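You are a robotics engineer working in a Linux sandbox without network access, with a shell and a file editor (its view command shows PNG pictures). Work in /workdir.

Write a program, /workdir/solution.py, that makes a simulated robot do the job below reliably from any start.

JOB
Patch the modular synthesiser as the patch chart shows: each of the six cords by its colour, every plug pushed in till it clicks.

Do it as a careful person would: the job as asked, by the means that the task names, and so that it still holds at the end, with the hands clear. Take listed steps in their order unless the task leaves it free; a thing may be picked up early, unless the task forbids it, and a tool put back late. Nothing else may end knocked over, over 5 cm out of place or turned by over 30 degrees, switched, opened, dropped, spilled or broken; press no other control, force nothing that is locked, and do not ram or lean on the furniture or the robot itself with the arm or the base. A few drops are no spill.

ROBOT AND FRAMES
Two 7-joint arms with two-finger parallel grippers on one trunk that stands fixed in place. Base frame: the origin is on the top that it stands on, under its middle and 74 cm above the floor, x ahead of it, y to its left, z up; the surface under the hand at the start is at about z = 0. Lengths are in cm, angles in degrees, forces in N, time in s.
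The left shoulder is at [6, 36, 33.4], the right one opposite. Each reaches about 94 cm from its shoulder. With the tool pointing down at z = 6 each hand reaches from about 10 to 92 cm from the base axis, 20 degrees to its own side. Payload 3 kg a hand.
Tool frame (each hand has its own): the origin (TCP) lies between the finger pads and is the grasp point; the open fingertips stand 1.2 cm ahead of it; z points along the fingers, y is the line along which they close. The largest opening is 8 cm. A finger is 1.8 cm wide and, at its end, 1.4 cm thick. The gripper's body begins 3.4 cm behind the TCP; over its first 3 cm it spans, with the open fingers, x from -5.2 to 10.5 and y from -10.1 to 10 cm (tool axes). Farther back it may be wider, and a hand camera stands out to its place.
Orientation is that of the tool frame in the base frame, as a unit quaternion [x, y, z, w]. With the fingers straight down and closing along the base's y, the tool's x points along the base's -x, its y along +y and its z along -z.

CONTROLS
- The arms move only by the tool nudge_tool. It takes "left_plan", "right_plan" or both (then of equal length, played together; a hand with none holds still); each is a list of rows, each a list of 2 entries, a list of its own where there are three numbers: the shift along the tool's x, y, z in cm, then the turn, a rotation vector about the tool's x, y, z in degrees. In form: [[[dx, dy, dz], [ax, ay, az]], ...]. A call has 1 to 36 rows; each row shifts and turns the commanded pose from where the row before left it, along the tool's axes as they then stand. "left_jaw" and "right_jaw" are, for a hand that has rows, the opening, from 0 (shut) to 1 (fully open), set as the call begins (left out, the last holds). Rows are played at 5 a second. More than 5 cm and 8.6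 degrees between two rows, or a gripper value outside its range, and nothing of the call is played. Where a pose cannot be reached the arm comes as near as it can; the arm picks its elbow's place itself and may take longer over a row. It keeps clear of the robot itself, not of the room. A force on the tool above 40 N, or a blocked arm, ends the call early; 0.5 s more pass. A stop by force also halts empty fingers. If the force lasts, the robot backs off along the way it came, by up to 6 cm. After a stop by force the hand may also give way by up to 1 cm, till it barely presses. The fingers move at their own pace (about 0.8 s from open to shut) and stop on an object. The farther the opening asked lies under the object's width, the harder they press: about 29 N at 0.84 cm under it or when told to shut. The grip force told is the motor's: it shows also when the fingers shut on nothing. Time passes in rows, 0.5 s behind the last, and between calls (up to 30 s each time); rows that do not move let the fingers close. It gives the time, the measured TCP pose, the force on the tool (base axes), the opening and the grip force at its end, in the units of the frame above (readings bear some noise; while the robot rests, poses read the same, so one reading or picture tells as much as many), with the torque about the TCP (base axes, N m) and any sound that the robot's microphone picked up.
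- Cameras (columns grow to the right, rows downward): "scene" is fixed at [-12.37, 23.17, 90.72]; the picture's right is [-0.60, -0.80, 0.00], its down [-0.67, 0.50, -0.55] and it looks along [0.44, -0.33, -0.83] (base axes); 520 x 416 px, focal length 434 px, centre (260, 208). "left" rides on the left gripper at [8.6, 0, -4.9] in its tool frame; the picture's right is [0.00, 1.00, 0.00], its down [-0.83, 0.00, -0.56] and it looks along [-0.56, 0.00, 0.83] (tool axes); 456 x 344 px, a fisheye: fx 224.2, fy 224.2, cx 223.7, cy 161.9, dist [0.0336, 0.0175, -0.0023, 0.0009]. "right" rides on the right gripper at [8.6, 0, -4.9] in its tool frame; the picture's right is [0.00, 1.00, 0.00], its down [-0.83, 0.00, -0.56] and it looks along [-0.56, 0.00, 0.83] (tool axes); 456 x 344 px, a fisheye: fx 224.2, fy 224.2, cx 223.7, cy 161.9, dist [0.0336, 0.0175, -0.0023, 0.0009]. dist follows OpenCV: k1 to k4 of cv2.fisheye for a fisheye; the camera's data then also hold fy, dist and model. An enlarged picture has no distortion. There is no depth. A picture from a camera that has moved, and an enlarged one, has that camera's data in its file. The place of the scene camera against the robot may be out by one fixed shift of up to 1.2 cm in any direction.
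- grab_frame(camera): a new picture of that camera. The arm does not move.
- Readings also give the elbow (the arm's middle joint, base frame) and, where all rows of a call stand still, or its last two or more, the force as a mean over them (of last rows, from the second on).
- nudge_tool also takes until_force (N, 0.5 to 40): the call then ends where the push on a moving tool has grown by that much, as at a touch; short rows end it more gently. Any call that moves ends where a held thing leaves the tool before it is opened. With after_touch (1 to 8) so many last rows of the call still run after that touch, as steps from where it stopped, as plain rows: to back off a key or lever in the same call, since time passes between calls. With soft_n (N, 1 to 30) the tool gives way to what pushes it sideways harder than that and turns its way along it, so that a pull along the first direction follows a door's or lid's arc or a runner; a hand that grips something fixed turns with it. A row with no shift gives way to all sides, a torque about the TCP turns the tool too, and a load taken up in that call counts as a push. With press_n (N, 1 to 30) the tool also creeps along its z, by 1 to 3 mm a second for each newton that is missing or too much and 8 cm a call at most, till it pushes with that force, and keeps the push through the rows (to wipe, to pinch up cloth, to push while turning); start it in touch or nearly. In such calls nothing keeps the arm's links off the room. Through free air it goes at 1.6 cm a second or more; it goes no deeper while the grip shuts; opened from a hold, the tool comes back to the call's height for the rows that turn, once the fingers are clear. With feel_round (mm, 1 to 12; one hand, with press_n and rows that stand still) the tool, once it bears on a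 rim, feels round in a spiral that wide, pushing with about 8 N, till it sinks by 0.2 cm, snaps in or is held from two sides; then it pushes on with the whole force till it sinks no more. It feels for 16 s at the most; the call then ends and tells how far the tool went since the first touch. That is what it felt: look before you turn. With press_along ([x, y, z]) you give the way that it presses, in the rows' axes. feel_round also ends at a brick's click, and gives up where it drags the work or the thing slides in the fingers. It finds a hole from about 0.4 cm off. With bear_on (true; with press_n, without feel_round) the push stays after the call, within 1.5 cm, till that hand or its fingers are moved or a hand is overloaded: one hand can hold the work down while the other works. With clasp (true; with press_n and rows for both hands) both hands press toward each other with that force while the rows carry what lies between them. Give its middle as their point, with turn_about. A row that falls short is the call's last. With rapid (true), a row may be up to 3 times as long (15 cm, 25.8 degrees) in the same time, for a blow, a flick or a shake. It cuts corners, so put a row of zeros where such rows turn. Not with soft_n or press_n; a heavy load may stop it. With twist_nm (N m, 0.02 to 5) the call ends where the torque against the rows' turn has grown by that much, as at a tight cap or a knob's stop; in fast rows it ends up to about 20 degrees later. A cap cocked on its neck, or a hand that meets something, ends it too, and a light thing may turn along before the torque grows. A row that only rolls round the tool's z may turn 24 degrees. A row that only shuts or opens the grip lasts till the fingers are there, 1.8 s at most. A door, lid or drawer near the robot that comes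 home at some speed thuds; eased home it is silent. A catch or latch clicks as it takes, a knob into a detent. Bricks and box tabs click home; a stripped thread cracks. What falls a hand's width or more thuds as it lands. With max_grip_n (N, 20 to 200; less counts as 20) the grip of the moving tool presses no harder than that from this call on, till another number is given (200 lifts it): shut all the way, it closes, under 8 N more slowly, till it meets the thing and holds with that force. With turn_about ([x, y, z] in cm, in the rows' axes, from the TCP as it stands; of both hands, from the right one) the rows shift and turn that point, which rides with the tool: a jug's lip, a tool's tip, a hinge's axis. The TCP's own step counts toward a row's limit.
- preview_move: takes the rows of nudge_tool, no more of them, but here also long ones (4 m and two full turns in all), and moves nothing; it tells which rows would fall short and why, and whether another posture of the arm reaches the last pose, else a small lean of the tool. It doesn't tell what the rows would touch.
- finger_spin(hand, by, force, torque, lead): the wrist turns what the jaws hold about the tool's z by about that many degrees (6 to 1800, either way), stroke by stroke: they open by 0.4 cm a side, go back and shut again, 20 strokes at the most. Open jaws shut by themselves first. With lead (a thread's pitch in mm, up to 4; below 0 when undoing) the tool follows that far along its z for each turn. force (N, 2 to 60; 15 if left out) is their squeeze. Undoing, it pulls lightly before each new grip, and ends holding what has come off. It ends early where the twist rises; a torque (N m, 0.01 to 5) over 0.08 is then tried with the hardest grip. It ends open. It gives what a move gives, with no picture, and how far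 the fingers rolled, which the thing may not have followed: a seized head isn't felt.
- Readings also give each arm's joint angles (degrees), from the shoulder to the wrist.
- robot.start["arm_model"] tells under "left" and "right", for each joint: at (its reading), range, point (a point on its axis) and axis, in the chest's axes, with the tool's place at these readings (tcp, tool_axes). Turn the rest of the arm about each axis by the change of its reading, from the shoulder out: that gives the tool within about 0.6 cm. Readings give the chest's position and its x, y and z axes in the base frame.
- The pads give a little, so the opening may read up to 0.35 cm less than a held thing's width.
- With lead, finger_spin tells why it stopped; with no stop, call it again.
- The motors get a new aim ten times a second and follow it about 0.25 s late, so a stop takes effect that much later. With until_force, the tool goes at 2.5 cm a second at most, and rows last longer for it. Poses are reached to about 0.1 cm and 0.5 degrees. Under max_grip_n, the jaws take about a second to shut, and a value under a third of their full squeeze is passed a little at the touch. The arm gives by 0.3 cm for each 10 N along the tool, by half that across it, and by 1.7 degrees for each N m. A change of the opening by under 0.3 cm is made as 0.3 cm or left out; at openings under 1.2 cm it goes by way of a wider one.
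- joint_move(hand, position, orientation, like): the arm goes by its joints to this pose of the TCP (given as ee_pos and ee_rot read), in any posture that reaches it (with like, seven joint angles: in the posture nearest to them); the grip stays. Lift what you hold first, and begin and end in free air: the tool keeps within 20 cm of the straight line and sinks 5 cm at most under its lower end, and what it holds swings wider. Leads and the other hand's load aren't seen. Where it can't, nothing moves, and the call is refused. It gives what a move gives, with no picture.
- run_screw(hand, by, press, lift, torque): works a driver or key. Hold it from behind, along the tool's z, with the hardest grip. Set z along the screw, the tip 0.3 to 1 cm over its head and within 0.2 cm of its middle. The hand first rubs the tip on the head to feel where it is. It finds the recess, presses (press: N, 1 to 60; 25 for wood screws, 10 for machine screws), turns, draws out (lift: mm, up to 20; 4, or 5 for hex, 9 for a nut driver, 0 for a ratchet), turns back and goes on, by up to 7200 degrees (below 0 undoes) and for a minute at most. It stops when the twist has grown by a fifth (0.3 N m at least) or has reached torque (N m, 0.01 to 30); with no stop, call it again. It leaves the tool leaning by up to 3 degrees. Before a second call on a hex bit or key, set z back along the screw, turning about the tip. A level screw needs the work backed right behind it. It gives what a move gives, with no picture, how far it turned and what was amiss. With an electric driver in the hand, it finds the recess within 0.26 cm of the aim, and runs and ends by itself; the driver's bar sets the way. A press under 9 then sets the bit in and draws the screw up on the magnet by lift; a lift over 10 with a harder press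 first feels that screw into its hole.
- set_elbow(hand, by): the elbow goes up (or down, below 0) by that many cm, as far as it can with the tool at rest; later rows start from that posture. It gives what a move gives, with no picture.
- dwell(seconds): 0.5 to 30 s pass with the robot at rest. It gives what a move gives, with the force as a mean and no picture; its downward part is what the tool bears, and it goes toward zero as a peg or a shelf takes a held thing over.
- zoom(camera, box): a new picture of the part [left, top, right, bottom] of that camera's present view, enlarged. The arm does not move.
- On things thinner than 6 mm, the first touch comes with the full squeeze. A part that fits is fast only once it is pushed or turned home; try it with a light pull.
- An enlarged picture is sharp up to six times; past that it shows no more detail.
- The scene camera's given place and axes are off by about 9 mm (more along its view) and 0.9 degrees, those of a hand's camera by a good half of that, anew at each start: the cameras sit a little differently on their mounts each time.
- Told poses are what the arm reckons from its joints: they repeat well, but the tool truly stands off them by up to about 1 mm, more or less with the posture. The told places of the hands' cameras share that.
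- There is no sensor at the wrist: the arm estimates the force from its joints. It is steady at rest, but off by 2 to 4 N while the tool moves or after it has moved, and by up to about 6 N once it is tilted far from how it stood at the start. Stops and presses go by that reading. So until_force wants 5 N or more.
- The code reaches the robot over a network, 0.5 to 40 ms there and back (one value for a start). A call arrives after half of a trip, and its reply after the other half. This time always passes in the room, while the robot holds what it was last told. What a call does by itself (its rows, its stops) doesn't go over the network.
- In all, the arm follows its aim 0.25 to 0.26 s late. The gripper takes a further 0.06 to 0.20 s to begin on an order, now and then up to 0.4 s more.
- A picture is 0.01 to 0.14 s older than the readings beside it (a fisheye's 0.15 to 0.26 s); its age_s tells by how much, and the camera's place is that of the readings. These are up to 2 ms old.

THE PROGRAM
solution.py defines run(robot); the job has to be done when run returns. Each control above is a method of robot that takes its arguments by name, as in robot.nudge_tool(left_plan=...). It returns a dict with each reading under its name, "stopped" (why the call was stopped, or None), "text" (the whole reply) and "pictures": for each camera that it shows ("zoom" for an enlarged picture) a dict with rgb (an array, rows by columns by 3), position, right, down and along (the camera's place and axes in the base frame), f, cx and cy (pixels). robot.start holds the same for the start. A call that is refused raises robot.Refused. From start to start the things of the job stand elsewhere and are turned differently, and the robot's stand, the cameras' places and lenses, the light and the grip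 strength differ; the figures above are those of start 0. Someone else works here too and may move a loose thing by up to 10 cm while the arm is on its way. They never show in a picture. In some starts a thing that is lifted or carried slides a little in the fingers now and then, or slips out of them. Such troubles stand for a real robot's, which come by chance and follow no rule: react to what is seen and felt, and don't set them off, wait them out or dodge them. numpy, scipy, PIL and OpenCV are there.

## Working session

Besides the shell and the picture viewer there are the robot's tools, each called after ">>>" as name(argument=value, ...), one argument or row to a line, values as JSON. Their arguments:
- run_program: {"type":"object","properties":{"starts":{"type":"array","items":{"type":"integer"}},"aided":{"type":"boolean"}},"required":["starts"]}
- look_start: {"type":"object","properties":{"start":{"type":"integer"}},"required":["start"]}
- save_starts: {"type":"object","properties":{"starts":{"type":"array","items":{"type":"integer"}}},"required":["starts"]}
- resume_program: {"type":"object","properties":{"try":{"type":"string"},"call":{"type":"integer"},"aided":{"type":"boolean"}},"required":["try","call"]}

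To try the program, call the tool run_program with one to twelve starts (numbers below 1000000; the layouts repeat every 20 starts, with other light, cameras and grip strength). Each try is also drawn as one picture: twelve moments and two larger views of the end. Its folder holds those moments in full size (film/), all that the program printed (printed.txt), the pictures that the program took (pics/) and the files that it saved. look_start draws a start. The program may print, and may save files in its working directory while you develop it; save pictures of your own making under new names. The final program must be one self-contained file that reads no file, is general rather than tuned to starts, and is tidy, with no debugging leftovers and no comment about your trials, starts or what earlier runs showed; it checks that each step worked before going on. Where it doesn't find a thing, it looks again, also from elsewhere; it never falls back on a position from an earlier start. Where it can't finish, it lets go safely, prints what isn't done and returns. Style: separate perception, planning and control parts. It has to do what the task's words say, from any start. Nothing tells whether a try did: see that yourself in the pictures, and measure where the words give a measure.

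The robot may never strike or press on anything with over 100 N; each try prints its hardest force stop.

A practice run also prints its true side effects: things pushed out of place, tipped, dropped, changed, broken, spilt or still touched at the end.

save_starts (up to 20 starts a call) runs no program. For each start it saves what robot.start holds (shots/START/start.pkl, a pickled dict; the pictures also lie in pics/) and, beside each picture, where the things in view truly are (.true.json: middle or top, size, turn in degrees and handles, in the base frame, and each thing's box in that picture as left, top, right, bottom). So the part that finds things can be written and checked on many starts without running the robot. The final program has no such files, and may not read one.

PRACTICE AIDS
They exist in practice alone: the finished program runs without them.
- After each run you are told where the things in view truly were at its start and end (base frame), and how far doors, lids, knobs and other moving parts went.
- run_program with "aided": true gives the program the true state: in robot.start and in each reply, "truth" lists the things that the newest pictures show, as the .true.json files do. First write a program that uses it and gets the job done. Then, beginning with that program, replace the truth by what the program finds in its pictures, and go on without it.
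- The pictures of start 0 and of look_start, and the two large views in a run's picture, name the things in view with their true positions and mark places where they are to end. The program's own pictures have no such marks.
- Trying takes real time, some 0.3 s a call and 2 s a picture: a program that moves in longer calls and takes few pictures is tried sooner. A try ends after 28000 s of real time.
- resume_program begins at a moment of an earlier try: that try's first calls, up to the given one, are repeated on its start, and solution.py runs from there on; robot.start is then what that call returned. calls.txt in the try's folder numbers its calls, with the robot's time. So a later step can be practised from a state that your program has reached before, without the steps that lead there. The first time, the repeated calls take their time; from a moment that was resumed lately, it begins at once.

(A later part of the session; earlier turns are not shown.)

```bash
cd /workdir; cat dev/src/50_task.py
```

```text
def in_tool(view, tool):
    """A view with its camera given in a tool's frame."""
    return view.placed(inverse(tool) @ view.pose)


def squared_up(grip):
    """A plug's pose in the tool frame once the flat pads have closed on it."""
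    return frame(origin(grip) * [1, 0, 1], grip[:3, 2] * [1, 0, 1], np.cross((0, 1, 0), grip[:3, 2]))


class Job:
    """Leads the robot through the job and keeps what is known of it."""

    def __init__(self, robot):
        self.rig, self.motion = Rig(robot), Motion(robot.start)
        self.world, self.planner = self.motion.world, None
        self.panels, self.patch = {}, {}
        self.seated, self.hints, self.held = {}, {}, None
        self.lying, self.cords, self.failures = ({colour: [] for colour in CORD_COLOURS} for _ in range(3))

    # ---------------------------------------------------------------------------- getting about

    def follow(self, hand, joints, pose=None, rule=None):
        """Takes an arm to a posture by a free way; False if none is found."""
        rig = self.rig
        ways = (self.motion.route(hand, rig.joints(hand), joints, rig.width(hand), rig.joints(OTHER[hand]), rule) for _ in range(3))
        way = next(filter(None, ways), None)
        if way is None:
            log('   NOWAY', hand, rig.joints(hand).tolist(), joints.round(1).tolist(), rig.joints(OTHER[hand]).tolist())  #DBG
            return False
        poses = self.motion.arms[hand].forward(np.array(way))[0]
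        if pose is not None:
            poses[-1] = pose
        for pose, joints in zip(poses, way):
            self.swing(hand, pose, joints)
        return True

    def travel(self, hand, joints, pose=None, rule=None):
        """The same, but it has to arrive; the other arm makes room if need be, unless it holds something."""
        other_is_free = not self.held or self.held[0] == hand
        if not (self.follow(hand, joints, pose, rule)
                or other_is_free and self.follow(OTHER[hand], PARKED) and self.follow(hand, joints, pose, rule)):
            raise Mishap(f"no free way for the {hand} arm")

    def swing(self, hand, pose, joints, halvings=3):
        """A joint move; one that the robot refuses is halved, and its last bit is made on a straight line."""
        rig = self.rig
        if rig.swing(hand, pose, joints):
            return
        if not halvings:
            return rig.move(hand, pose, step=2.0)
        middle = (rig.joints(hand) + joints) / 2
        self.swing(hand, self.motion.arms[hand].forward(middle[None])[0][0], middle, halvings - 1)
        self.swing(hand, pose, joints, halvings - 1)

    def enter(self, chain, rule=None):
        self.travel(chain.hand, chain.joints[0], chain.poses[0], rule)

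    def park(self, hand):
        if np.abs(self.rig.joints(hand) - PARKED).max() > 12:
            self.travel(hand, PARKED)

    def viewpoint(self, hand, target, distance, direction=UP, spread=15):
        rig = self.rig
        return self.motion.viewpoint(hand, rig.mount(hand), np.asarray(target, float), distance, direction, spread,
                                     rig.joints(hand), rig.joints(OTHER[hand]))

    def watch(self, target, distance, direction=UP, spread=15):
        """Brings whichever camera can do it best to look at a target, and returns its hand."""
        for _ in range(2):
            chain = min((self.viewpoint(hand, target, distance, direction, spread) for hand in HANDS),
                        key=lambda chain: chain.cost)
            if chain.cost < 6:
                break
            for hand in HANDS:
                self.park(hand)
        if np.isinf(chain.cost):
            raise Mishap("no camera can get there")
        self.enter(chain)
        return chain.hand

    # ---------------------------------------------------------------------------- the survey

    def survey(self):
        """Finds the synthesiser, the chart and the cords, and calibrates both cameras on the jacks."""
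        rig, world = self.rig, self.world
        for hand in HANDS:
            rig.move(hand, lifted(rig.pose(hand), max(HANGING, rig.pose(hand)[2, 3])), step=4.5, opening=8)
        extents = [self.motion.arms[hand].spheres(rig.joints(hand)[None], 8) for hand in HANDS]
        left, right = (max(FENCE_LEAST, (abs(centres[0, :, 1]) + radii)[BELOW_ELBOW].max() + 1) for centres, radii in extents)
        world.fence(left, -right)
        world.put("unseen things", shift(40), (25, 90, 14))
        world.put("unseen chart", shift(68), (22, 90, 31))
        panel, chart = self.find_furniture()
        middle = origin(panel)[1]
        world.drop("unseen")
        world.fence(max(FENCE_LEAST, middle + FENCE_ASIDE), min(-FENCE_LEAST, middle - FENCE_ASIDE))
        world.put("synth case", panel @ shift(z=-PANEL_HEIGHT / 2), CASE_HALF + (PANEL_HEIGHT / 2 + 0.3,))
        world.put("synth knobs", panel @ shift(KNOB_ROW), (1.3, MODULE_MIDDLES[0] + 1.3, 1.9))
        self.put_chart(chart)
        for side in (1, -1):
            world.put(f"unseen corner {side}", panel @ shift(44, side * 61), (25, 25, 7))
        self.planner = Planner(self.motion, panel)
        for hand, side in zip(HANDS, (1, -1)):
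            for x in (-16, 6):
                self.spot(hand, carry(panel, (x, side * 30, -PANEL_HEIGHT)), 17)
        for hand in HANDS:
            self.park(OTHER[hand])
            self.calibrate(hand)
        self.planner.panel = self.panels["left"]
        self.read(chart)

    def find_furniture(self):
        rig, views, panel, chart = self.rig, [], None, None
        for x, y in ((28, 30), (34, 14), (24, 40)):
            for hand, side in zip(HANDS, (1, -1)):
                chain = self.viewpoint(hand, (x, side * y, 0), 52)
                if np.isfinite(chain.cost):
                    self.enter(chain)
            for hand in HANDS:
                views.append(rig.look(hand, tag='survey'))
                rig.casts[hand] = colour_cast(views[-1], plane(np.eye(4), np.arange(10, 55), np.arange(-45, 45)))
            panel, chart = find_panel(views), find_chart(views)
            if panel is not None and chart is not None:
                return panel, chart
        raise Mishap("the synthesiser or its chart is not to be seen")

    def put_chart(self, chart):
        self.world.put("chart", chart @ shift(CHART_HEIGHT / 2, 0, -3), (CHART_HEIGHT / 2, CHART_HALF_WIDTH, 3), 1.5)

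    def calibrate(self, hand):
        """Looks at the jacks with the hand rolled and shifted, to learn how its camera really sits."""
        rig, panel = self.rig, self.planner.panel
        for _ in range(3):
            y, yaw, side = self.motion.rng.uniform([-12, -180, -1], [12, 180, 1], (150, 3)).T
            base, aside = (panel @ shift(-2, y + sign * 6.5 * np.sign(side), 11) @ turn("z", yaw) @ DOWNWARD for sign in (1, -1))
            poses = [base @ turn("z", roll) for roll in (-75, 0, 75)] + [aside @ turn("z", 20)]
            chain = self.motion.best(hand, poses, abs(y + 6.5 * np.sign(side)) / 12, 8, rig.joints(hand))
            if np.isinf(chain.cost):
                continue
            self.enter(chain)
            views = []
            for pose in chain.poses:
                if views:
                    rig.move(hand, pose)
                views.append(rig.look(hand, origin(lifted(pose, PANEL_HEIGHT)), 12, tag='cal'))
            found = calibrate(views, panel)
            if found:
                rig.corrections[hand], self.panels[hand] = found
                return
        raise Mishap(f"the {hand} camera could not be calibrated")

    def read(self, chart):
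        """Reads from the chart which jacks each cord joins."""
        for distance, aside in ((42, 0), (36, 0.35), (46, -0.35), (34, 0)):
            target = carry(chart, (17, 0, 0))
            hand = self.watch(target, distance, chart[:3, 2] + 0.3 * UP + aside * chart[:3, 1])
            view = self.rig.look(hand, target, 24, tag='chart')
            found = find_chart([view])
            if found is not None:
                chart = refine_chart(view, found)[0]
                self.patch = read_chart(view, chart) or {}
                if self.patch:
                    log('patch', self.patch)  #DBG
                    return self.put_chart(chart)
        raise Mishap("the chart could not be read")

    # ---------------------------------------------------------------------------- finding plugs

    def table_points(self, middle, radius):
        """A raster of places round a point where a plug could lie."""
        span = np.arange(-radius, radius, 0.2)
        points = plane(shift(middle[0], middle[1], BARREL_RADIUS), span, span).reshape(-1, 3)
        return points[self.world.distance(points, ("table", "fence", "unseen")) > 0.5]

    def forget(self, colour):
        self.lying[colour], self.cords[colour] = [], []

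    def spot(self, hand, middle, radius):
        """Notes the plugs and cords that a hand's camera sees lying round a point."""
        view, points = self.rig.look(hand, middle, radius, tag='spot'), self.table_points(middle, 1.2 * radius)

        def merged(found, known, apart):
            found = [pose for pose in found if self.motion.in_sight(view.eye, origin(pose), {})]
            known = [pose for pose in known if length(origin(pose) - middle) > 0.6 * radius]
            return found + [pose for pose in known if all(length(origin(pose) - origin(new)) > apart for new in found)]

        for colour in CORD_COLOURS:
            image = tint(view, colour)
            self.lying[colour] = merged(find_plugs(view, image, points), self.lying[colour], 2.5)[:len(self.open_jacks(colour))]
            self.cords[colour] = merged(find_cord(view, image, points - (BARREL_RADIUS - CORD_RADIUS) * UP), self.cords[colour], 1.5)
        log('  known', {c: ([(origin(p)[:2].round(1).tolist(), round(float(heading(p[:3, 2])))) for p in self.lying[c]], len(self.cords[c])) for c in self.lying})  #DBG

    def locate(self, colour):
        """Where no plug of a cord is known, follows the cord, or searches the table outward from where it was last."""
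        zones = list(carry(self.planner.panel, [(x, y, -PANEL_HEIGHT) for x, y in SEARCH_ZONES]))
        if colour in self.hints:
            zones = sorted(zones + [self.hints[colour]], key=lambda zone: length(zone - self.hints[colour]))
        followed = 0
        while zones and not self.lying[colour] and followed < 2:
            if self.cords[colour]:
                places = origin(np.array(self.cords[colour]))
                zone = places[length(places - places.mean(0)).argmax()] if followed else places.mean(0)
                followed += 1
            else:
                zone = zones.pop(0)
            try:
                self.spot(self.watch(zone, 40), zone, 17)
            except Mishap as mishap:
                print(f"Can't look at part of the table: {mishap}.")

    def open_jacks(self, colour):
        return [jack for jack in self.patch.get(colour, (None, None)) if jack not in self.seated]

    def scene(self, colour):
        """What the planner has to know for one cord."""
        plugs = {name: [carry(plug, (0, 0, z)) for plug in self.lying[name] for z in (0.6, -0.4, -1.4, -2.4, -3.2)]
                 for name in CORD_COLOURS}
        litter = [point for name in CORD_COLOURS if name != colour for point in plugs[name] + list(map(origin, self.cords[name]))]
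        anchor = next((self.planner.anchor(jack) for jack in self.patch[colour] if jack in self.seated), None)
        return Scene(self.open_jacks(colour), anchor, self.seated, np.array(litter), np.array(sum(plugs.values(), [])),
                     self.failures[colour], {hand: self.rig.joints(hand) for hand in HANDS})

    # ---------------------------------------------------------------------------- picking up and laying down

    def sight(self, colour, hand, thing, is_cord):
        """A close view of a plug or piece of cord, and where it lies by that view."""
        middle = carry(thing, (0, 0, 0 if is_cord else -BARREL_LENGTH / 2))
        view, points = self.rig.look(hand, middle, 5.5, tag='pick'), self.table_points(middle, 4)
        if is_cord:
            pieces = find_cord(view, tint(view, colour), points - (BARREL_RADIUS - CORD_RADIUS) * UP)
            found = [piece @ turn("x", way) for piece in pieces for way in (0, 180)]
        else:
            found = find_plugs(view, tint(view, colour), points)
        found = [pose for pose in found if length(origin(pose) - origin(thing)) < 2.5 and pose[:3, 2] @ thing[:3, 2] > 0.88]
        if not found:
            raise Mishap("it does not lie where it did")
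        found = min(found, key=lambda pose: length(origin(pose) - origin(thing)))
        return view, frame(origin(found), found[:3, 2], UP)

    def approach(self, colour, hand, grasp):
        """Looks at a thing sidelong and from close above; returns its pose, and the tool's for grasping it."""
        self.rig.note = dict(colour=colour, drop=grasp.drop, thing=grasp.thing)  #DBG
        first, thing = self.sight(colour, hand, grasp.thing, grasp.drop)
        self.rig.move(hand, thing @ grasp.hold @ shift(z=-3.5), opening=PICK_OPENING)
        second, thing = self.sight(colour, hand, thing, grasp.drop)
        if grasp.drop:
            return thing, thing @ grasp.hold
        plug, share = fit_plug([first, second], colour, thing, (0.25, 0.35, 0.4, 6, 8))
        plug = plug if share > LEAST_SHARE else thing
        along = (0, 0, min(carry(grasp.hold, (0, 0, 0.8))[2], -0.4))
        level = frame(carry(plug, along), plug[:3, 2] * [1, 1, 0], UP) @ at(np.negative(along))
        tool = lifted(level, BARREL_RADIUS) @ grasp.hold
        rise = level[2, 3] - BARREL_RADIUS
        rise = max(rise * (rise > 0.2), 0.2 * cord_under_fingers(second, tool))
        log('  pick', colour, hand, origin(plug), 'pitch', np.degrees(np.arcsin(plug[2, 2])).round(1), 'rise', round(rise, 2), 'share', round(share, 2), 'vs planned', origin(plug) - origin(grasp.thing), true_plug(self.rig, colour, plug))  #DBG
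        return plug, shift(z=rise) @ tool

    def pick(self, colour, grasp, chain):
        """Picks up a lying plug or cord; returns its pose in the tool frame."""
        rig, hand = self.rig, chain.hand
        self.park(OTHER[hand])
        self.enter(chain)
        self.forget(colour)
        self.hints[colour] = origin(lifted(grasp.thing, 0))
        self.failures[colour].append(origin(grasp.thing @ grasp.hold))
        thing, tool = self.approach(colour, hand, grasp)
        rig.move(hand, tool @ shift(z=-1.8))
        rig.go(hand, tool, step=0.4, until_force=12)
        if length(origin(rig.pose(hand)) - origin(tool)) > 0.25:
            raise Mishap("something is in the way of the fingers")
        width = rig.grip(hand, 0)
        if not (width < 0.7 if grasp.drop else abs(width - GRIPPED_BARREL) < 0.14):
            raise Mishap("the fingers closed on something else")
        self.held, grip = (hand, grasp), squared_up(inverse(rig.pose(hand)) @ thing)
< truncated lines 278-285 >
...dwell", seconds=3)
        self.rig.move(chain.hand, *chain.poses[1:end], step=1.5)

    def lay(self, colour, staging, anchor):
        """Lays the held cord out where its plug can be taken."""
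        rig, (hand, grasp), down = self.rig, self.held, staging.poses[-1]
        self.enter(staging, leash(origin(rig.pose(hand)), anchor))
        self.hints[colour] = origin(lifted(staging.poses[0] if grasp.drop else down, 0))
        self.lower(staging, -1)
        rig.go(hand, shift(z=0.15) @ down, step=0.6, until_force=12)
        self.let_go(hand)
        rig.move(hand, staging.poses[-2])

    def let_go(self, hand, opening=PICK_OPENING):
        self.rig.grip(hand, opening)
        self.held = None

    def check_hold(self, hand):
        if abs(self.rig.width(hand) - GRIPPED_BARREL) > 0.16:
            raise Mishap(f"the {hand} hand has lost the barrel")

    # ---------------------------------------------------------------------------- from hand to hand

    def measure(self, colour, hand, views, grip, foreign=()):
        """The held plug's pose in the tool frame by views given in that frame, or as it was if they don't show it."""
        found, share = fit_plug(views, colour, grip, (0.2, 0.03, 0.35, 0.7, 7), self.rig.width(hand), foreign)
        log('  measured', colour, hand, 'change', origin(inverse(grip) @ found), rotation_vector(inverse(grip) @ found), round(share, 2), true_grip(self.rig, colour, hand, found))  #DBG
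        return found if share > LEAST_SHARE else grip

    def hand_over(self, colour, plan, grip, anchor):
        """Passes the plug to the other hand; returns its pose in that hand's frame."""
        rig, giver, taker = self.rig, plan.offer.hand, plan.take.hand
        self.enter(plan.offer, leash(origin(rig.pose(giver)), anchor))
        if plan.landing is not None:
            self.hints[colour] = origin(lifted(plan.landing, 0))
            self.lower(plan.offer, -1)
        self.check_hold(giver)
        rig.grip(taker, TAKE_OPENING)
        self.enter(plan.take)
        tool = rig.pose(giver)
        middle = carry(tool @ grip, (0, 0, -1))
        rig.note = dict(colour=colour, holder=giver, grip=grip)  #DBG
        views = [in_tool(rig.look(taker, middle, 3, tag='offer'), tool)]
        rig.move(taker, plan.take.poses[1])
        views += [in_tool(rig.look(hand, middle, 3, tag='offer'), tool) for hand in (taker, giver)]
        self.check_hold(giver)
        grip = self.measure(colour, giver, views, grip, (0, 1))
        slide, pitch = origin(plan.grasp.hold @ grip)[2], rotation_vector(GIVE @ grip)[1]
        log('  offered', origin(GIVE @ grip), round(pitch, 1))  #DBG
        if abs(slide) > 0.65 or abs(pitch) > 24:
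            raise Mishap("the plug sits badly in the fingers")
        aim = grip @ shift(z=-PAD_MIDDLE) @ turn("y", np.clip(pitch, -8, 14) - pitch) @ shift(z=PAD_MIDDLE - slide)
        line_up, take = (tool @ aim @ plan.grasp.hold @ inverse(plan.offer.poses[-2]) @ pose for pose in plan.take.poses[2:4])
        rig.move(taker, between(*plan.take.poses[:2], 0.5), line_up, step=1.5)
        rig.move(taker, take, step=0.7, until_force=14)
        rig.grip(taker, 0)
        self.check_hold(taker)
        grip = squared_up(inverse(rig.pose(taker)) @ tool @ grip)
        self.let_go(giver, 3)
        self.held = (taker, Grasp(None, SLANTING, None))
        rig.move(giver, plan.offer.poses[-1], step=1.5)
        rig.note = dict(colour=colour, holder=taker, grip=grip)  #DBG
        views = []
        for pose in (take @ turn("z", -ROLL), take @ turn("z", ROLL)):
            rig.move(taker, pose)
            views.append(in_tool(rig.look(giver, carry(pose @ grip, (0, 0, -1)), 3, tag='held'), rig.pose(taker)))
        views.append(in_tool(rig.look(taker, carry(pose @ grip, (0, 0, -1)), 3, tag='held'), rig.pose(taker)))
        self.check_hold(taker)
        grip = self.measure(colour, taker, views, grip, (0, 1))
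        log('  held', origin(grip), rotation_vector(grip))  #DBG
        rig.move(taker, take)
        self.park(giver)
        return grip

    # ---------------------------------------------------------------------------- at the jack

    def aim(self, hand, jack):
        """Where a hand that hovers over a jack finds its mouth."""
        panel = self.panels[hand]
        view = self.rig.look(hand, carry(panel, JACKS[jack]) + 1.5 * UP, 5.5, tag='aim')
        panel, shows = refine_panel(view, panel, jack, self.seated)
        log('  aim', jack, shows)  #DBG
        self.last_view = view  #DBG
        return carry(panel, JACKS[jack])

    def insert(self, colour, hand, jack, grip, facing):
        """Puts the held plug into the jack and pushes it home, with the tool's x axis facing the given way."""
        rig = self.rig
        seat = frame(carry(self.panels[hand], JACKS[jack]), -UP, facing) @ inverse(grip)
        rig.move(hand, shift(z=6) @ seat, step=2.5)
        rig.move(hand, shift(z=AIM_HEIGHT) @ seat, step=1.2, until_force=15)
        self.check_hold(hand)
        rig.note = dict(colour=colour, holder=hand, grip=grip, jack=jack, seated=dict(self.seated))  #DBG
        plug = frame(self.aim(hand, jack), -UP, facing)
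        self.measure(colour, hand, [in_tool(self.last_view, rig.pose(hand))], grip)  #DBG
        clicks = rig.clicks
        self.find_hole(hand, plug @ inverse(grip), grip[:3, 2])
        home = rig.clicks > clicks or self.push(hand, grip[:3, 2], (14, 19, 24))
        self.let_go(hand, LOOSE_OPENING)
        self.seat(jack, colour)
        home = home or self.push_by_shoulder(hand, plug)
        log('  RESULT', colour, jack, hand, home, rig.state['time_s'])  #DBG
        if not home:
            self.draw_out(hand, jack, shift(z=0.5) @ plug @ TAKE)
            raise Mishap("the plug does not click")
        rig.move(hand, lifted(rig.pose(hand), OVER_PLUGS))
        self.park(hand)

    def seat(self, jack, colour):
        self.seated[jack] = colour
        self.world.put(f"plug {jack}", at(self.planner.mouth(jack) + 1.9 * UP), (0, 0, 1.6), BARREL_RADIUS)

    def unseat(self, jack):
        del self.seated[jack]
        self.world.drop(f"plug {jack}")

    def find_hole(self, hand, seat, way):
        """Lowers the pin gently into the jack; where it meets the rim, feels round for the hole."""
        rig = self.rig

        def inside():
            log('  peck', round(rig.pose(hand)[2, 3] - seat[2, 3], 2), (origin(rig.pose(hand)) - origin(seat))[:2], rig.force(hand))  #DBG
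            return rig.pose(hand)[2, 3] - seat[2, 3] < PIN_LENGTH - 0.35

        for x, feel in ((0, 3), (0.3, 5), (-0.3, 5)):
            rig.go(hand, shift(z=PIN_LENGTH + 0.6) @ seat @ shift(x), step=0.5)
            rig.go(hand, shift(z=PIN_LENGTH - 0.8) @ seat @ shift(x), step=0.15, until_force=9)
            if inside():
                return
            rig.press(hand, 11, way, feel)
            if inside():
                return
        raise Mishap("the pin does not find the hole")

    def push(self, hand, way, forces):
        """Pushes harder and harder, at last feeling round, till the plug clicks; then takes the load off."""
        rig = self.rig
        clicked = any(rig.press(hand, force, way) for force in forces) or rig.press(hand, forces[-1], way, feel=2)
        log('  push', clicked, rig.force(hand), origin(rig.pose(hand)))  #DBG
        return rig.press(hand, 4, way) or clicked

    def push_by_shoulder(self, hand, plug):
        """Takes the sleeve, so that the fingertips bear on the barrel's back and can't slide, and pushes."""
        rig = self.rig
        rig.move(hand, plug @ shift(z=-BARREL_LENGTH - FINGERTIP - 0.85), step=1.0)
        clicked = rig.grip(hand, 0) < 0.85 and self.push(hand, UP, (20, 25, 30))
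        rig.grip(hand, LOOSE_OPENING)
        return clicked

    def draw_out(self, hand, jack, tool):
        """Takes a plug that stands in a jack by its barrel and pulls it out."""
        rig = self.rig
        rig.move(hand, tool, step=0.7, until_force=15)
        rig.grip(hand, 0)
        self.check_hold(hand)
        rig.go(hand, shift(z=4) @ tool, step=0.4)
        self.check_hold(hand)
        self.held = (hand, Grasp(None, SLANTING, None))
        self.unseat(jack)

    def unplug(self, colour):
        """Pulls out the one plug of a cord whose other end is out of reach."""
        rig, jack = self.rig, next(jack for jack in self.patch[colour] if jack in self.seated)
        way = unit((self.hints[colour] - self.planner.mouth(jack)) * [1, 1, 0])
        chain = min((self.planner.insertion(hand, jack, way, self.seated, (FULL_DROP, 25, OVER_PLUGS)) for hand in HANDS),
                    key=lambda chain: chain.cost)
        if np.isinf(chain.cost):
            raise Mishap("no hand can pull its plug out again")
        log('UNPLUG', colour, jack, chain.hand)  #DBG
        self.park(OTHER[chain.hand])
        self.enter(chain)
        rig.move(chain.hand, *chain.poses[1:-2], shift(z=4.5) @ chain.poses[-1], opening=PICK_OPENING)
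        self.draw_out(chain.hand, jack, frame(self.aim(chain.hand, jack), -UP, chain.poses[-1][:3, 0]) @ TAKE)
        self.forget(colour)
        self.put_down(colour)

    # ---------------------------------------------------------------------------- when a step fails

    def back_off(self, hand):
        """Opens a hand that carries nothing, and draws it back from whatever it is close to."""
        rig = self.rig
        rig.grip(hand, max(rig.width(hand), PICK_OPENING))
        place = origin(rig.pose(hand))
        if self.world.distance(place) < 6 or length(place - origin(rig.pose(OTHER[hand]))) < 9:
            rig.go(hand, rig.pose(hand) @ shift(z=-7), step=1.5, until_force=20)

    def put_down(self, colour):
        """Lifts what a hand holds clear and lays it on the table."""
        rig, (hand, grasp), scene = self.rig, self.held, self.scene(colour)
        if not grasp.drop and abs(rig.width(hand) - GRIPPED_BARREL) > 0.16:
            grasp = Grasp(None, shift(x=2) @ GIVE, None)
        self.park(OTHER[hand])
        top = HANGING if scene.anchor is None else OVER_PLUGS
        rig.go(hand, lifted(rig.pose(hand), max(top, rig.pose(hand)[2, 3])), step=0.5, until_force=20)
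        staging = self.planner.staging(hand, grasp, rig.joints(hand), self.planner.pickers(scene.jacks, self.seated), scene)
        if np.isinf(staging.cost):
            raise Mishap("there is no place to lay the cord")
        self.lay(colour, staging, scene.anchor)

    def recover(self, colour):
        """Leaves both hands empty and clear, with the cord on the table if a hand still has it."""
        rig = self.rig
        for chance in range(4, -1, -1):
            try:
                if self.held and (rig.width(self.held[0]) < EMPTY or not chance):
                    self.hints[colour], self.held = origin(lifted(rig.pose(self.held[0]), 0)), None
                for hand in HANDS:
                    if not self.held or self.held[0] != hand:
                        self.back_off(hand)
                return self.held and self.put_down(colour)
            except (Mishap, rig.robot.Refused) as mishap:
                print(f"Putting down the {colour} cord: {mishap}.")
                log('MISHAP in recovery', mishap)  #DBG

    # ---------------------------------------------------------------------------- the job

    def advance(self, colour, stuck):
        """One step with a cord: plugs in one end, or else gets it to lie where that can be done."""
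        rig = self.rig
        self.locate(colour)
        scene = self.scene(colour)
        for _ in range(0 if stuck and scene.anchor is not None else 2):
            plan = self.planner.transfer(self.lying[colour], scene)
            if plan is not None:
                log('PLAN', colour, round(plan.cost, 1), plan.pick.hand, plan.jack, rig.state['time_s'], '' if plan.landing is None else (origin(plan.landing), heading(plan.landing[:3, 2]).round()))  #DBG
                grip = self.hand_over(colour, plan, self.pick(colour, plan.grasp, plan.pick), scene.anchor)
                taker = plan.take.hand
                self.enter(plan.insertion, leash_to_jack(origin(rig.pose(taker)), scene.anchor, plan.landing))
                return self.insert(colour, taker, plan.jack, grip, plan.insertion.poses[-1][:3, 0])
            plan = self.planner.restaging(self.lying[colour], self.cords[colour], scene)
            if plan is not None:
                log('RESTAGE', colour, rig.state['time_s'])  #DBG
                self.pick(colour, *plan[:2])
                return self.lay(colour, plan[2], scene.anchor)
        if scene.anchor is not None:
            return self.unplug(colour)
        self.forget(colour)
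        raise Mishap("no hand can take it")

    def connect(self, colour, steps):
        """Works on a cord till both its plugs are in, for so many steps at most."""
        idle = 0
        for _ in range(steps):
            left = self.open_jacks(colour)
            if not left:
                return
            try:
                self.advance(colour, idle >= 5)
            except (Mishap, self.rig.robot.Refused) as mishap:
                print(f"The {colour} cord: {mishap}.")
                log('MISHAP', colour, mishap, self.rig.state['time_s'])  #DBG
                self.recover(colour)
            idle = idle + 1 if self.open_jacks(colour) == left else 0

    def inspect(self):
        """Looks whether the plugs stand in their jacks, and takes note of those that don't."""
        panel = self.planner.panel
        for y, side in ((10, 0.3), (-10, -0.3), (10, -0.4), (-10, 0.4)):
            target = carry(panel, (-3, y, 1.5))
            hand = self.watch(target, 30, panel[:3, :3] @ (-0.7, side, 1), 20)
            self.rig.note = dict(seated=dict(self.seated), panel=self.panels[hand])  #DBG
            self.rig.look(hand, target, 12, tag='check')

    def order(self):
        """The cords from the back row to the front, so that no loop falls over an open jack."""
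        def key(colour):
            places = np.array([JACKS[jack] for jack in self.patch[colour]])
            return -places[:, 0].sum(), np.ptp(places[:, 1])
        return sorted(self.patch, key=key)

    def undone(self):
        return [colour for colour in CORD_COLOURS if self.open_jacks(colour)]


GRIPPED_BARREL, EMPTY, PAD_MIDDLE = 1.08, 0.03, 1.85
LEAST_SHARE = 0.45
SEARCH_ZONES = ((-16, 30), (6, 32), (-16, -30), (6, -32), (-20, 0), (-5, 48), (-5, -48), (14, 0))


def run(robot):
    job = Job(robot)
    t0 = time.time()  #DBG
    try:
        job.survey()
        for steps in (7, 12):
            for colour in job.order():
                job.connect(colour, steps)
                log('real', time.time() - t0)  #DBG
        job.inspect()
        for hand in HANDS:
            job.park(hand)
    except (Mishap, robot.Refused) as mishap:
        print(f"Stopped: {mishap}.")
        log('MISHAP', mishap)  #DBG
    if job.undone():
        print("Not patched:", ", ".join(job.undone()))
```

```bash
cd /workdir; cat dev/src/40_ctrl.py
```

```text
# ======================================================================================
# Control
# ======================================================================================

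STILL = [[0, 0, 0], [0, 0, 0]]


class Rig:
    """The robot's arms, grippers and cameras, with its newest readings."""

    def __init__(self, robot):
        self.robot, self.state = robot, robot.start
        self.lenses, self.mounts = {}, {}
        for hand in HANDS:
            self.lenses[hand] = robot.start["pictures"].get(hand) or robot.grab_frame(camera=hand)["pictures"][hand]
            self.mounts[hand] = inverse(self.pose(hand)) @ told_pose(self.lenses[hand])
        self.corrections = {hand: np.eye(4) for hand in HANDS}
        self.casts = {camera: np.zeros(2) for camera in HANDS + ("scene",)}
        self.aims = {hand: self.pose(hand) for hand in HANDS}
        self.settled, self.clicks = False, 0
        self.shots = 0  #DBG

    def pose(self, hand):
        pose = at(self.state[f"{hand}_ee_pos"])
        pose[:3, :3] = Rotation.from_quat(self.state[f"{hand}_ee_rot"]).as_matrix()
        return pose

    def joints(self, hand):
        return np.array(self.state[f"{hand}_joint angles"])

    def width(self, hand):
        return self.state[f"{hand}_width"]

    def force(self, hand):
        return np.array(self.state[f"{hand}_force"])

    def mount(self, hand):
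        return self.mounts[hand] @ self.corrections[hand]

    def call(self, control, **arguments):
        self.state = getattr(self.robot, control)(**arguments)
        self.settled = control == "dwell"
        self.clicks += any(sound in self.state["text"].partition("heard:")[2] for sound in ("snap", "click"))
        extra = [l for l in self.state['text'].split('\n') if not l.startswith(('left_', 'right_', 'chest', 'time_s', 'left joints', 'right joints', 'left ', 'right '))]  #DBG
        for h in HANDS:  #DBG
            if h + '_plan' in arguments or arguments.get('hand') == h: log(f"   t={self.state['time_s']} {control} {h} p {origin(self.pose(h))} F {self.force(h)} w {self.width(h)} q {self.joints(h).round().astype(int)}", self.state['stopped'] or '', extra or '')  #DBG
        return self.state

    def play(self, hand, rows, opening=None, **options):
        """Plays rows; returns why they stopped early, if they did."""
        if opening is not None:
            options[f"{hand}_jaw"] = float(np.clip(opening / 8, 0, 1))
        for first in range(0, len(rows), 36):
            if self.call("nudge_tool", **{f"{hand}_plan": rows[first:first + 36]}, **options)["stopped"]:
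                break
        return self.state["stopped"]

    def go(self, hand, *targets, step=3.0, loaded=False, **options):
        """Leads the tool through targets on straight lines; returns why it stopped early, if it did.

        A `loaded` arm gives, so then the way starts from where the tool was last sent, not from where it stands.
        """
        rows, here = [], self.aims[hand] if loaded else self.pose(hand)
        for target in targets:
            change = inverse(here) @ target
            way, twist = origin(change), rotation_vector(change)
            count = int(max(1, np.ceil(length(way) / step), np.ceil(length(twist) / 7.5)))
            rows += [[carry(spin(-twist * k / count), way / count).tolist(), (twist / count).tolist()] for k in range(count)]
            here = target
        stopped = self.play(hand, rows, **options)
        self.aims[hand] = self.pose(hand) if stopped else here
        return stopped

    def move(self, hand, *targets, **options):
        """A straight move through free air that has to arrive."""
        for _ in range(2):
            stopped = self.go(hand, *targets, **options)
            miss = inverse(self.pose(hand)) @ targets[-1]
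            if not stopped and length(origin(miss)) < 0.4 and length(rotation_vector(miss)) < 2.5:
                return
            if stopped or length(origin(miss)) > 2.5:
                break
            log('   MISS', origin(miss), rotation_vector(miss))  #DBG
            targets, options["loaded"] = targets[-1:], False
        raise Mishap(f"the {hand} hand fell short ({stopped or 'out of reach'})")

    def swing(self, hand, pose, joints):
        """A move by the joints to a pose, in about the given posture; False if the robot refuses it."""
        quaternion = Rotation.from_matrix(pose[:3, :3]).as_quat()
        try:
            self.call("joint_move", hand=hand, position=origin(pose).tolist(), orientation=quaternion.tolist(),
                      like=joints.tolist())
        except self.robot.Refused as refusal:  #DBG
            log('   REFUSED', hand, origin(pose), pose[:3, 2], joints.round(1).tolist(), 'from', self.joints(hand).tolist(), 'other', self.joints(OTHER[hand]).tolist(), refusal); return False  #DBG
        except self.robot.Refused:
            return False
        if np.abs(self.joints(hand) - joints).max() > 8: log('   POSTURE wanted', joints.round().astype(int))  #DBG
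        if self.state["stopped"] or length(origin(self.pose(hand)) - origin(pose)) > 1.5:
            raise Mishap(f"the {hand} arm was stopped ({self.state['stopped']})")
        return True

    def grip(self, hand, opening):
        """Sets the jaws and returns the opening they come to."""
        self.play(hand, [STILL] * 3, opening)
        return self.width(hand)

    def press(self, hand, force, way, feel=None):
        """Pushes one way (tool frame), either feeling round by so many mm or giving way sideways; tells if it clicked."""
        clicks, manner = self.clicks, dict(feel_round=feel) if feel else dict(soft_n=2)
        self.play(hand, [STILL] * 7, press_n=force, press_along=way.tolist(), **manner)
        return self.clicks > clicks

    def settle(self):
        if not self.settled:
            self.call("dwell", seconds=0.5)

    def look(self, camera, target=None, radius=None, tag=''):
        """A picture, for a hand's camera enlarged round a target if one is given."""
        self.settle()
        if target is None:
            reply = self.robot.grab_frame(camera=camera)
            picture = reply["pictures"][camera]
        else:
            lens = View(self.lenses[camera]).placed(self.pose(camera) @ self.mount(camera))
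            size = np.array(lens.rgb.shape[1::-1])
            half = np.clip(lens.focal[0] * np.arctan2(radius, length(target - lens.eye)), 30, size[1] / 2)
            middle = np.clip(lens.project(target), half, size - half)
            reply = self.robot.zoom(camera=camera, box=[int(round(v)) for v in np.r_[middle - half, middle + half]])
            picture = reply["pictures"]["zoom"]
        view = View(picture, cast=self.casts[camera])
        if camera in HANDS:
            view = view.placed(view.pose @ self.corrections[camera])
        self.shots += 1  #DBG
        name = f'v{self.shots:03d}_{tag}_{camera}'  #DBG
        log('   shot', name)  #DBG
        pickle.dump(dict(picture=dict(picture), pose=view.pose, tools={h: self.pose(h) for h in HANDS}, joints={h: self.joints(h) for h in HANDS}, widths={h: self.width(h) for h in HANDS}, truth=reply.get('truth'), target=target, mounts=self.mounts, cast=view.cast, note=getattr(self, 'note', None)), open(name + '.pkl', 'wb'))  #DBG
        self.truth = reply.get('truth')  #DBG
        return view
def true_thing(rig, colour, near):  #DBG
    T = (rig.truth['things'] if isinstance(rig.truth, dict) else rig.truth) or []  #DBG
    return min((x for x in T if x['name'] == colour + ' patch plug'), key=lambda x: length(np.array(x['centre']) - near), default=None)  #DBG
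def true_plug(rig, colour, plug):  #DBG
    c = carry(plug, (0, 0, -1.2)); t = true_thing(rig, colour, c)  #DBG
    return '' if t is None else f"ERR {-carry(inverse(plug @ shift(z=-1.2)), t['centre'])} tilt {round(float(np.degrees(np.arccos(abs(plug[2, 2]))) - t['tilt']), 1)}"  #DBG
def true_grip(rig, colour, hand, grip):  #DBG
    return true_plug(rig, colour, rig.pose(hand) @ grip)  #DBG
```

```bash
cd /workdir; sed -n 1,290p dev/src/30_plan.py
```

```text
# ======================================================================================
# Planning
# ======================================================================================


def hand_spheres(opening):
    """Spheres (x, y, z, radius) that cover the gripper, in the tool frame; the camera comes last."""
    fingers = [(0, side * (opening / 2 + out), z, radius) for side in (-1, 1)
               for out, z, radius in ((0.65, 0.25, 0.95), (1.0, -1.2, 1.1), (1.5, -2.6, 1.3))]
    palm = [(0, y, -5.5, 2.4) for y in np.linspace(-8.4, 8.4, 7)] + [(0, y, -8.0, 3.4) for y in (-7, -3.5, 0, 3.5, 7)]
    flange = [(0, 0, z, 5.2) for z in (-13, -18, -23)]
    return np.array(fingers + palm + flange + [(-3.5, 0, -7.3, 2.6), (5.0, 0, -8.0, 1.8), (8.6, 0, -5.2, 2.5)])


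HAND_SPHERES = len(hand_spheres(0))
GRIPPER, UPPER_ARM = np.arange(HAND_SPHERES), HAND_SPHERES + np.arange(3)
BELOW_ELBOW = np.r_[GRIPPER, HAND_SPHERES + np.arange(3, 9)]
PARKED = np.array([0.0, -45, 0, 115, 0, 105, 0])
SWIVELS = ((0, 0.0), (80, 1.0), (-80, 1.0))
FENCE_AHEAD, FENCE_ASIDE, FENCE_LEAST = 76.0, 64.0, 51.0
AIM_ABOVE = 12.0


class Arm:
    """Kinematics and bulk of one arm."""

    def __init__(self, model, chest, rng):
        self.rest = np.array(model["at"])
        self.low, self.high = np.array(model["range"]).T
        self.points = np.array(model["point"]) + chest
        self.axes = unit(np.array(model["axis"], float))
        self.cross = np.array([np.cross(np.eye(3), axis) for axis in self.axes])
        self.tool = frame(np.array(model["tcp"]) + chest, model["tool_axes"][2], model["tool_axes"][0])
        self.shoulder, upper, elbow, wrist = self.points[1:5]
        crook = wrist + self.axes[4] * ((elbow - wrist) @ self.axes[4])
        self.bulk = [(2, self.shoulder + t * (upper - self.shoulder), 8.5) for t in (0.1, 0.45, 0.8)]
        self.bulk += [(3, elbow, 9.0), (3, crook, 7.5)]
        self.bulk += [(4, crook + t * (wrist - crook), r) for t, r in ((0.25, 7), (0.5, 7.5), (0.75, 9), (1, 9))]
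        self.bulk += [(0, self.shoulder + side * self.axes[1], 9.5) for side in (-11, 11)]
        self.stock = rng.uniform([-130, -65, -90, 30, -125, -10, -195], [130, 65, 90, 165, 125, 160, 105], (40000, 7))
        self.stock[:, [2, 4]] *= rng.uniform(0.2, 1, (len(self.stock), 1))
        self.index = cKDTree(self.features(self.forward(self.stock)[0]))

    @staticmethod
    def features(poses):
        return np.concatenate([origin(poses) / 18, poses[:, :3, 2], 0.6 * poses[:, :3, 0]], 1)

    def forward(self, joints):
        """Tool poses, and the motion of each link since the model's posture."""
        angles = np.radians(joints - self.rest)[..., None, None]
        steps = np.tile(np.eye(4), (len(joints), 7, 1, 1))
        steps[..., :3, :3] += np.sin(angles) * self.cross + (1 - np.cos(angles)) * (self.cross @ self.cross)
        steps[..., :3, 3] = self.points - (steps[..., :3, :3] @ self.points[..., None])[..., 0]
        for k in range(1, 7):
            steps[:, k] = steps[:, k - 1] @ steps[:, k]
        return steps[:, 6] @ self.tool, steps

    def seeds(self, poses, count):
        """Stock postures whose tool stands near each pose."""
        return self.stock[self.index.query(self.features(poses), count)[1]]

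    def solve(self, poses, joints, rounds, swivel=0.0):
        """Damped inverse kinematics that shuns the limits and tends to a swivel of the elbow; tells which poses are reached."""
        for left in range(rounds, -1, -1):
            tool, links = self.forward(joints)
            twist = np.radians(rotation_vector(poses[:, :3, :3] @ np.swapaxes(tool[:, :3, :3], 1, 2)))
            error = np.concatenate([(origin(poses) - origin(tool)) / 30, twist], 1)
            if not left:
                return joints, length(error) < 0.004
            axes = (links[..., :3, :3] @ self.axes[..., None])[..., 0]
            points = (links[..., :3, :3] @ self.points[..., None])[..., 0] + origin(links)
            across = np.concatenate([np.cross(axes, origin(tool)[:, None] - points) / 30, axes], 2)
            jacobian = np.swapaxes(across, 1, 2)
            wish = np.maximum(self.low + 25 - joints, 0) - np.maximum(joints - self.high + 25, 0)
            wish[:, 2] += 0.1 * (swivel - joints[:, 2])
            wish = np.radians(wish)[..., None] * (left > 3)
            step = wish + across @ np.linalg.solve(jacobian @ across + 1e-3 * np.eye(6), error[..., None] - jacobian @ wish)
            step = np.degrees(step[..., 0])
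            step /= np.maximum(1, np.abs(step).max(1, keepdims=True) / 25)
            joints = np.clip(joints + step, self.low, self.high)

    def margin(self, joints):
        return (np.minimum(joints - self.low, self.high - joints) * [1, 1, 1, 1.5, 1, 1, 1]).min(-1)

    def spheres(self, joints, opening):
        """Centres and radii of spheres round the gripper, the links from the shoulder out, and the shoulder's housing."""
        tool, links = self.forward(joints)
        hand = hand_spheres(opening)
        bulk = np.stack([carry(links[:, link], centre) for link, centre, _ in self.bulk], 1)
        return np.concatenate([carry(tool, hand[:, :3]), bulk], 1), np.r_[hand[:, 3], [r for *_, r in self.bulk]]


class World:
    """What the arms must not touch, as named boxes with rounded edges."""

    def __init__(self, arms):
        self.boxes = {}
        self.put("table", shift(30, 0, -50), (200, 200, 50))
        self.put("post", shift(z=60), (0, 0, 60), 6.5)
        self.put("post clamp", shift(z=6), (2, 0, 3), 5.5)
        for hand, arm in arms.items():
            x, y, z = arm.shoulder
            self.put(f"{hand} foot", shift(x - 4, y), (4, 0, 6), 9)
            self.put(f"{hand} column", shift(x, y, z / 2), (0, 0, z / 2), 10)
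        self.put("fence ahead", shift(x=FENCE_AHEAD + 50), (50, 200, 200))

    def put(self, name, pose, half, rounding=0.0):
        self.boxes[name] = (inverse(pose), np.array(half, float), rounding)

    def fence(self, left, right):
        """Keeps the arms between two upright planes."""
        self.put("fence left", shift(y=left + 50), (200, 50, 200))
        self.put("fence right", shift(y=right - 50), (200, 50, 200))

    def drop(self, prefix):
        self.boxes = {name: box for name, box in self.boxes.items() if not name.startswith(prefix)}

    def distance(self, points, without=()):
        """Signed distance from each point to the nearest box whose name starts with none of `without`."""
        flat = np.ascontiguousarray(points.reshape(-1, 3).T)
        nearest = np.full(flat.shape[1], np.inf)
        for name, (back, half, rounding) in self.boxes.items():
            if not name.startswith(tuple(without)):
                over = np.abs(back[:3, :3] @ flat + back[:3, 3:]) - half[:, None]
                outside = np.sqrt((np.maximum(over, 0) ** 2).sum(0))
                nearest = np.minimum(nearest, outside + np.minimum(over.max(0), 0) - rounding)
        return nearest.reshape(points.shape[:-1])


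def sphere_gaps(first, second):
    """Gaps between all pairs of two batches of spheres."""
    (a, a_radii), (b, b_radii) = first, second
    squares = (a ** 2).sum(-1)[:, :, None] + (b ** 2).sum(-1)[:, None] - 2 * a @ np.swapaxes(b, 1, 2)
    return np.sqrt(np.maximum(squares, 0)) - a_radii[:, None] - b_radii


class Chain:
    """Poses that a hand passes on straight lines, the arm's postures there, and how awkward they are."""

    def __init__(self, hand, poses, joints, costs, choice=None):
        self.choice = int(np.argmin(costs)) if choice is None else choice
        self.hand, self.cost = hand, costs[self.choice]
        self.poses, self.joints = np.stack(np.broadcast_arrays(*poses))[:, self.choice], joints[:, self.choice]


class Motion:
    """Finds postures and collision-free ways for one arm at a time."""

    def __init__(self, start):
        self.rng = np.random.default_rng(0)
        chest = np.array(start["chest position"])
        self.arms = {hand: Arm(start["arm_model"][hand], chest, self.rng) for hand in HANDS}
        self.world = World(self.arms)

    def clearance(self, hand, joints, opening, other=None, without=()):
        """The least gap between an arm and the world, its own upper arm and the other arm."""
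        centres, radii = self.arms[hand].spheres(joints, opening)
        gaps = [self.world.distance(centres[:, BELOW_ELBOW], without) - radii[BELOW_ELBOW],
                self.world.distance(centres[:, UPPER_ARM], (hand,)) - radii[UPPER_ARM],
                sphere_gaps((centres[:, GRIPPER], radii[GRIPPER]), (centres[:, UPPER_ARM], radii[UPPER_ARM]))]
        if other is not None:
            gaps.append(sphere_gaps((centres, radii), self.arms[OTHER[hand]].spheres(np.atleast_2d(other), 8)))
        return np.min([gap.reshape(len(joints), -1).min(1) for gap in gaps], 0)

    def stage(self, hand, poses, opening, now=None, other=None, without=(), tries=3, swivel=0.0):
        """Postures for chains of poses, poses[step][choice], that follow one another on straight lines.

        Returns joints[step][choice] and a cost for each choice, infinite where it can't be done.
        """
        arm, poses = self.arms[hand], np.stack(np.broadcast_arrays(*poses))
        steps, count = poses.shape[:2]
        best, costs = np.zeros((steps, count, 7)), np.full(count, np.inf)
        spheres = hand_spheres(opening)
        free = np.flatnonzero((self.world.distance(carry(poses, spheres[:, :3]), without) > spheres[:, 3]).all((0, 2)))
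        if not len(free):
            return best, costs
        joints = arm.seeds(poses[0, free], tries + 1)
        if now is not None:
            joints[:, -1] = now
        choice, joints = np.repeat(free, tries + 1), joints.reshape(-1, 7)
        chain, cost = np.zeros((0, len(choice), 7)), np.zeros(len(choice))
        for step in range(steps):
            before = joints
            joints, reached = arm.solve(poses[step, choice], before, 12 if step else 24, swivel)
            margin, gap = arm.margin(joints), self.clearance(hand, joints, opening, other, without)
            cost += (np.maximum(22 - margin, 0) / 8) ** 2 / steps + (np.abs(joints[:, 2]) / 70) ** 2 / steps
            cost += np.maximum(1.5 - gap, 0) / steps
            if step:
                reached &= np.abs(joints - before)[:, :6].max(1) < 60
            elif now is not None:
                cost += length(joints - now) / 150
            good = reached & (margin > 7) & (gap > 0)
            chain = np.concatenate([chain, joints[None]])[:, good]
            choice, joints, cost = choice[good], joints[good], cost[good]
            if not len(choice):
                return best, costs
        for k in np.argsort(-cost):
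            best[:, choice[k]], costs[choice[k]] = chain[:, k], cost[k]
        return best, costs

    def best(self, hand, poses, price, opening, now=None, without=()):
        """The cheapest of several chains, with the other arm parked; the elbow swings out only where that helps."""
        chains = []
        for swivel, cost in SWIVELS:
            joints, costs = self.stage(hand, poses, opening, now, PARKED, without, swivel=swivel)
            chains.append(Chain(hand, poses, joints, costs + price + cost))
            if chains[0].cost < np.min(price) + 3:
                break
        return min(chains, key=lambda chain: chain.cost)

    def route(self, hand, start, goal, opening, other, rule=None, without=()):
        """Postures to pass through by joint moves, or None; `rule` tells for tool poses whether the load allows them."""
        arm = self.arms[hand]
        ends = np.array([start, goal])
        tools = arm.forward(ends)[0]
        room = self.clearance(hand, ends, opening, other, without) - 0.3

        def allowed(joints):
            wanted = np.minimum(2.5, (room + length(joints[:, None] - ends) / 25).min(1))
            good = self.clearance(hand, joints, opening, other, without) > wanted
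            return good if rule is None else good & rule(arm.forward(joints)[0])

        def passable(a, b):
            share = np.linspace(0, 1, int(np.abs(b - a).max() / 2.5) + 4)[:, None]
            joints = a + share * (b - a)
            path = origin(arm.forward(joints)[0])
            straight = length(path - path[0] - share * (path[-1] - path[0])).max() < 17
            return straight and path[:, 2].min() > min(path[0, 2], path[-1, 2]) - 3.5 and allowed(joints[1:-1]).all()

        if passable(start, goal):
            return [goal]
        share = self.rng.uniform(0, 1, (500, 1))
        share[:160] = share[:160].round()
        between = start + share * (goal - start)
        places = arm.forward(between)[0]
        places[:, :3, 3] = origin(tools[0]) + share * (origin(tools[1]) - origin(tools[0]))
        places[:, :3, 3] += (self.rng.normal(0, 10, (500, 3)) + [0, 0, 8]) * self.rng.uniform(0.2, 1.6, (500, 1))
        vias, reached = arm.solve(places, between, 12)
        vias = np.concatenate([vias[reached], between + self.rng.normal(0, 20, between.shape)])
        vias = vias[arm.margin(vias) > 7]
        nodes = np.concatenate([ends, vias[allowed(vias)][:260]]) if len(vias) else ends
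        weights = length(nodes[:, None] - nodes) + 40
        checked = set()
        for _ in range(900):
            distances, previous = dijkstra(weights, indices=0, return_predecessors=True)
            if np.isinf(distances[1]):
                break
            path = [1]
            while path[0]:
                path.insert(0, previous[path[0]])
            for a, b in zip(path, path[1:]):
                if (a, b) not in checked and not passable(nodes[a], nodes[b]):
                    weights[a, b] = weights[b, a] = np.inf
                    break
                checked.add((a, b))
            else:
                return list(nodes[path[1:]])
        return None

    def in_sight(self, eyes, points, joints):
        """Whether nothing known stands between eyes and points; `joints` holds the arms that may."""
        eyes, points = np.broadcast_arrays(eyes, points)
        span = length(points - eyes)[..., None, None]
        samples = points[..., None, :] + (eyes - points)[..., None, :] * (np.geomspace(2.5 / 60, 0.9, 14)[:, None])
        clear = (self.world.distance(samples, ("table", "unseen", "fence")) > 0).all(-1)
        way = (points - eyes)[..., None, :] / span
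        for hand, posture in joints.items():
            centres, radii = self.arms[hand].spheres(posture[None], 8)
            offset = centres[0] - eyes[..., None, :]
            along = (offset * way).sum(-1)
            hit = (along > 0) & (along < span[..., 0]) & (length(offset) > radii)
            clear &= ~(hit & ((offset ** 2).sum(-1) - along ** 2 < radii ** 2)).any(-1)
        return clear

    def viewpoint(self, hand, mount, target, distance, direction, spread, now, other):
        """A posture from which the hand's camera sees a target from about that distance and direction."""
        direction = unit(np.asarray(direction, float))
        offsets = unit(direction + self.rng.normal(0, np.radians(spread) / 1.5, (90, 3)))
        eyes = target + offsets * distance
        poses = [frame(eyes, -offsets, self.rng.normal(size=eyes.shape)) @ turn("x", -AIM_ABOVE) @ inverse(mount)]
        joints, costs = self.stage(hand, poses, 8, now, other, tries=2)
        costs += 2 * (np.degrees(length(offsets - direction)) / spread) ** 2
        costs[~self.in_sight(eyes, target, {OTHER[hand]: other})] = np.inf
        costs[self.clearance(hand, joints[0], 8, other) < 2.5] = np.inf
        return Chain(hand, poses, joints, costs)


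# Where the tools stand in the frame of the plug that they hold: the giver upright or, at a cost, leaning a little;
```

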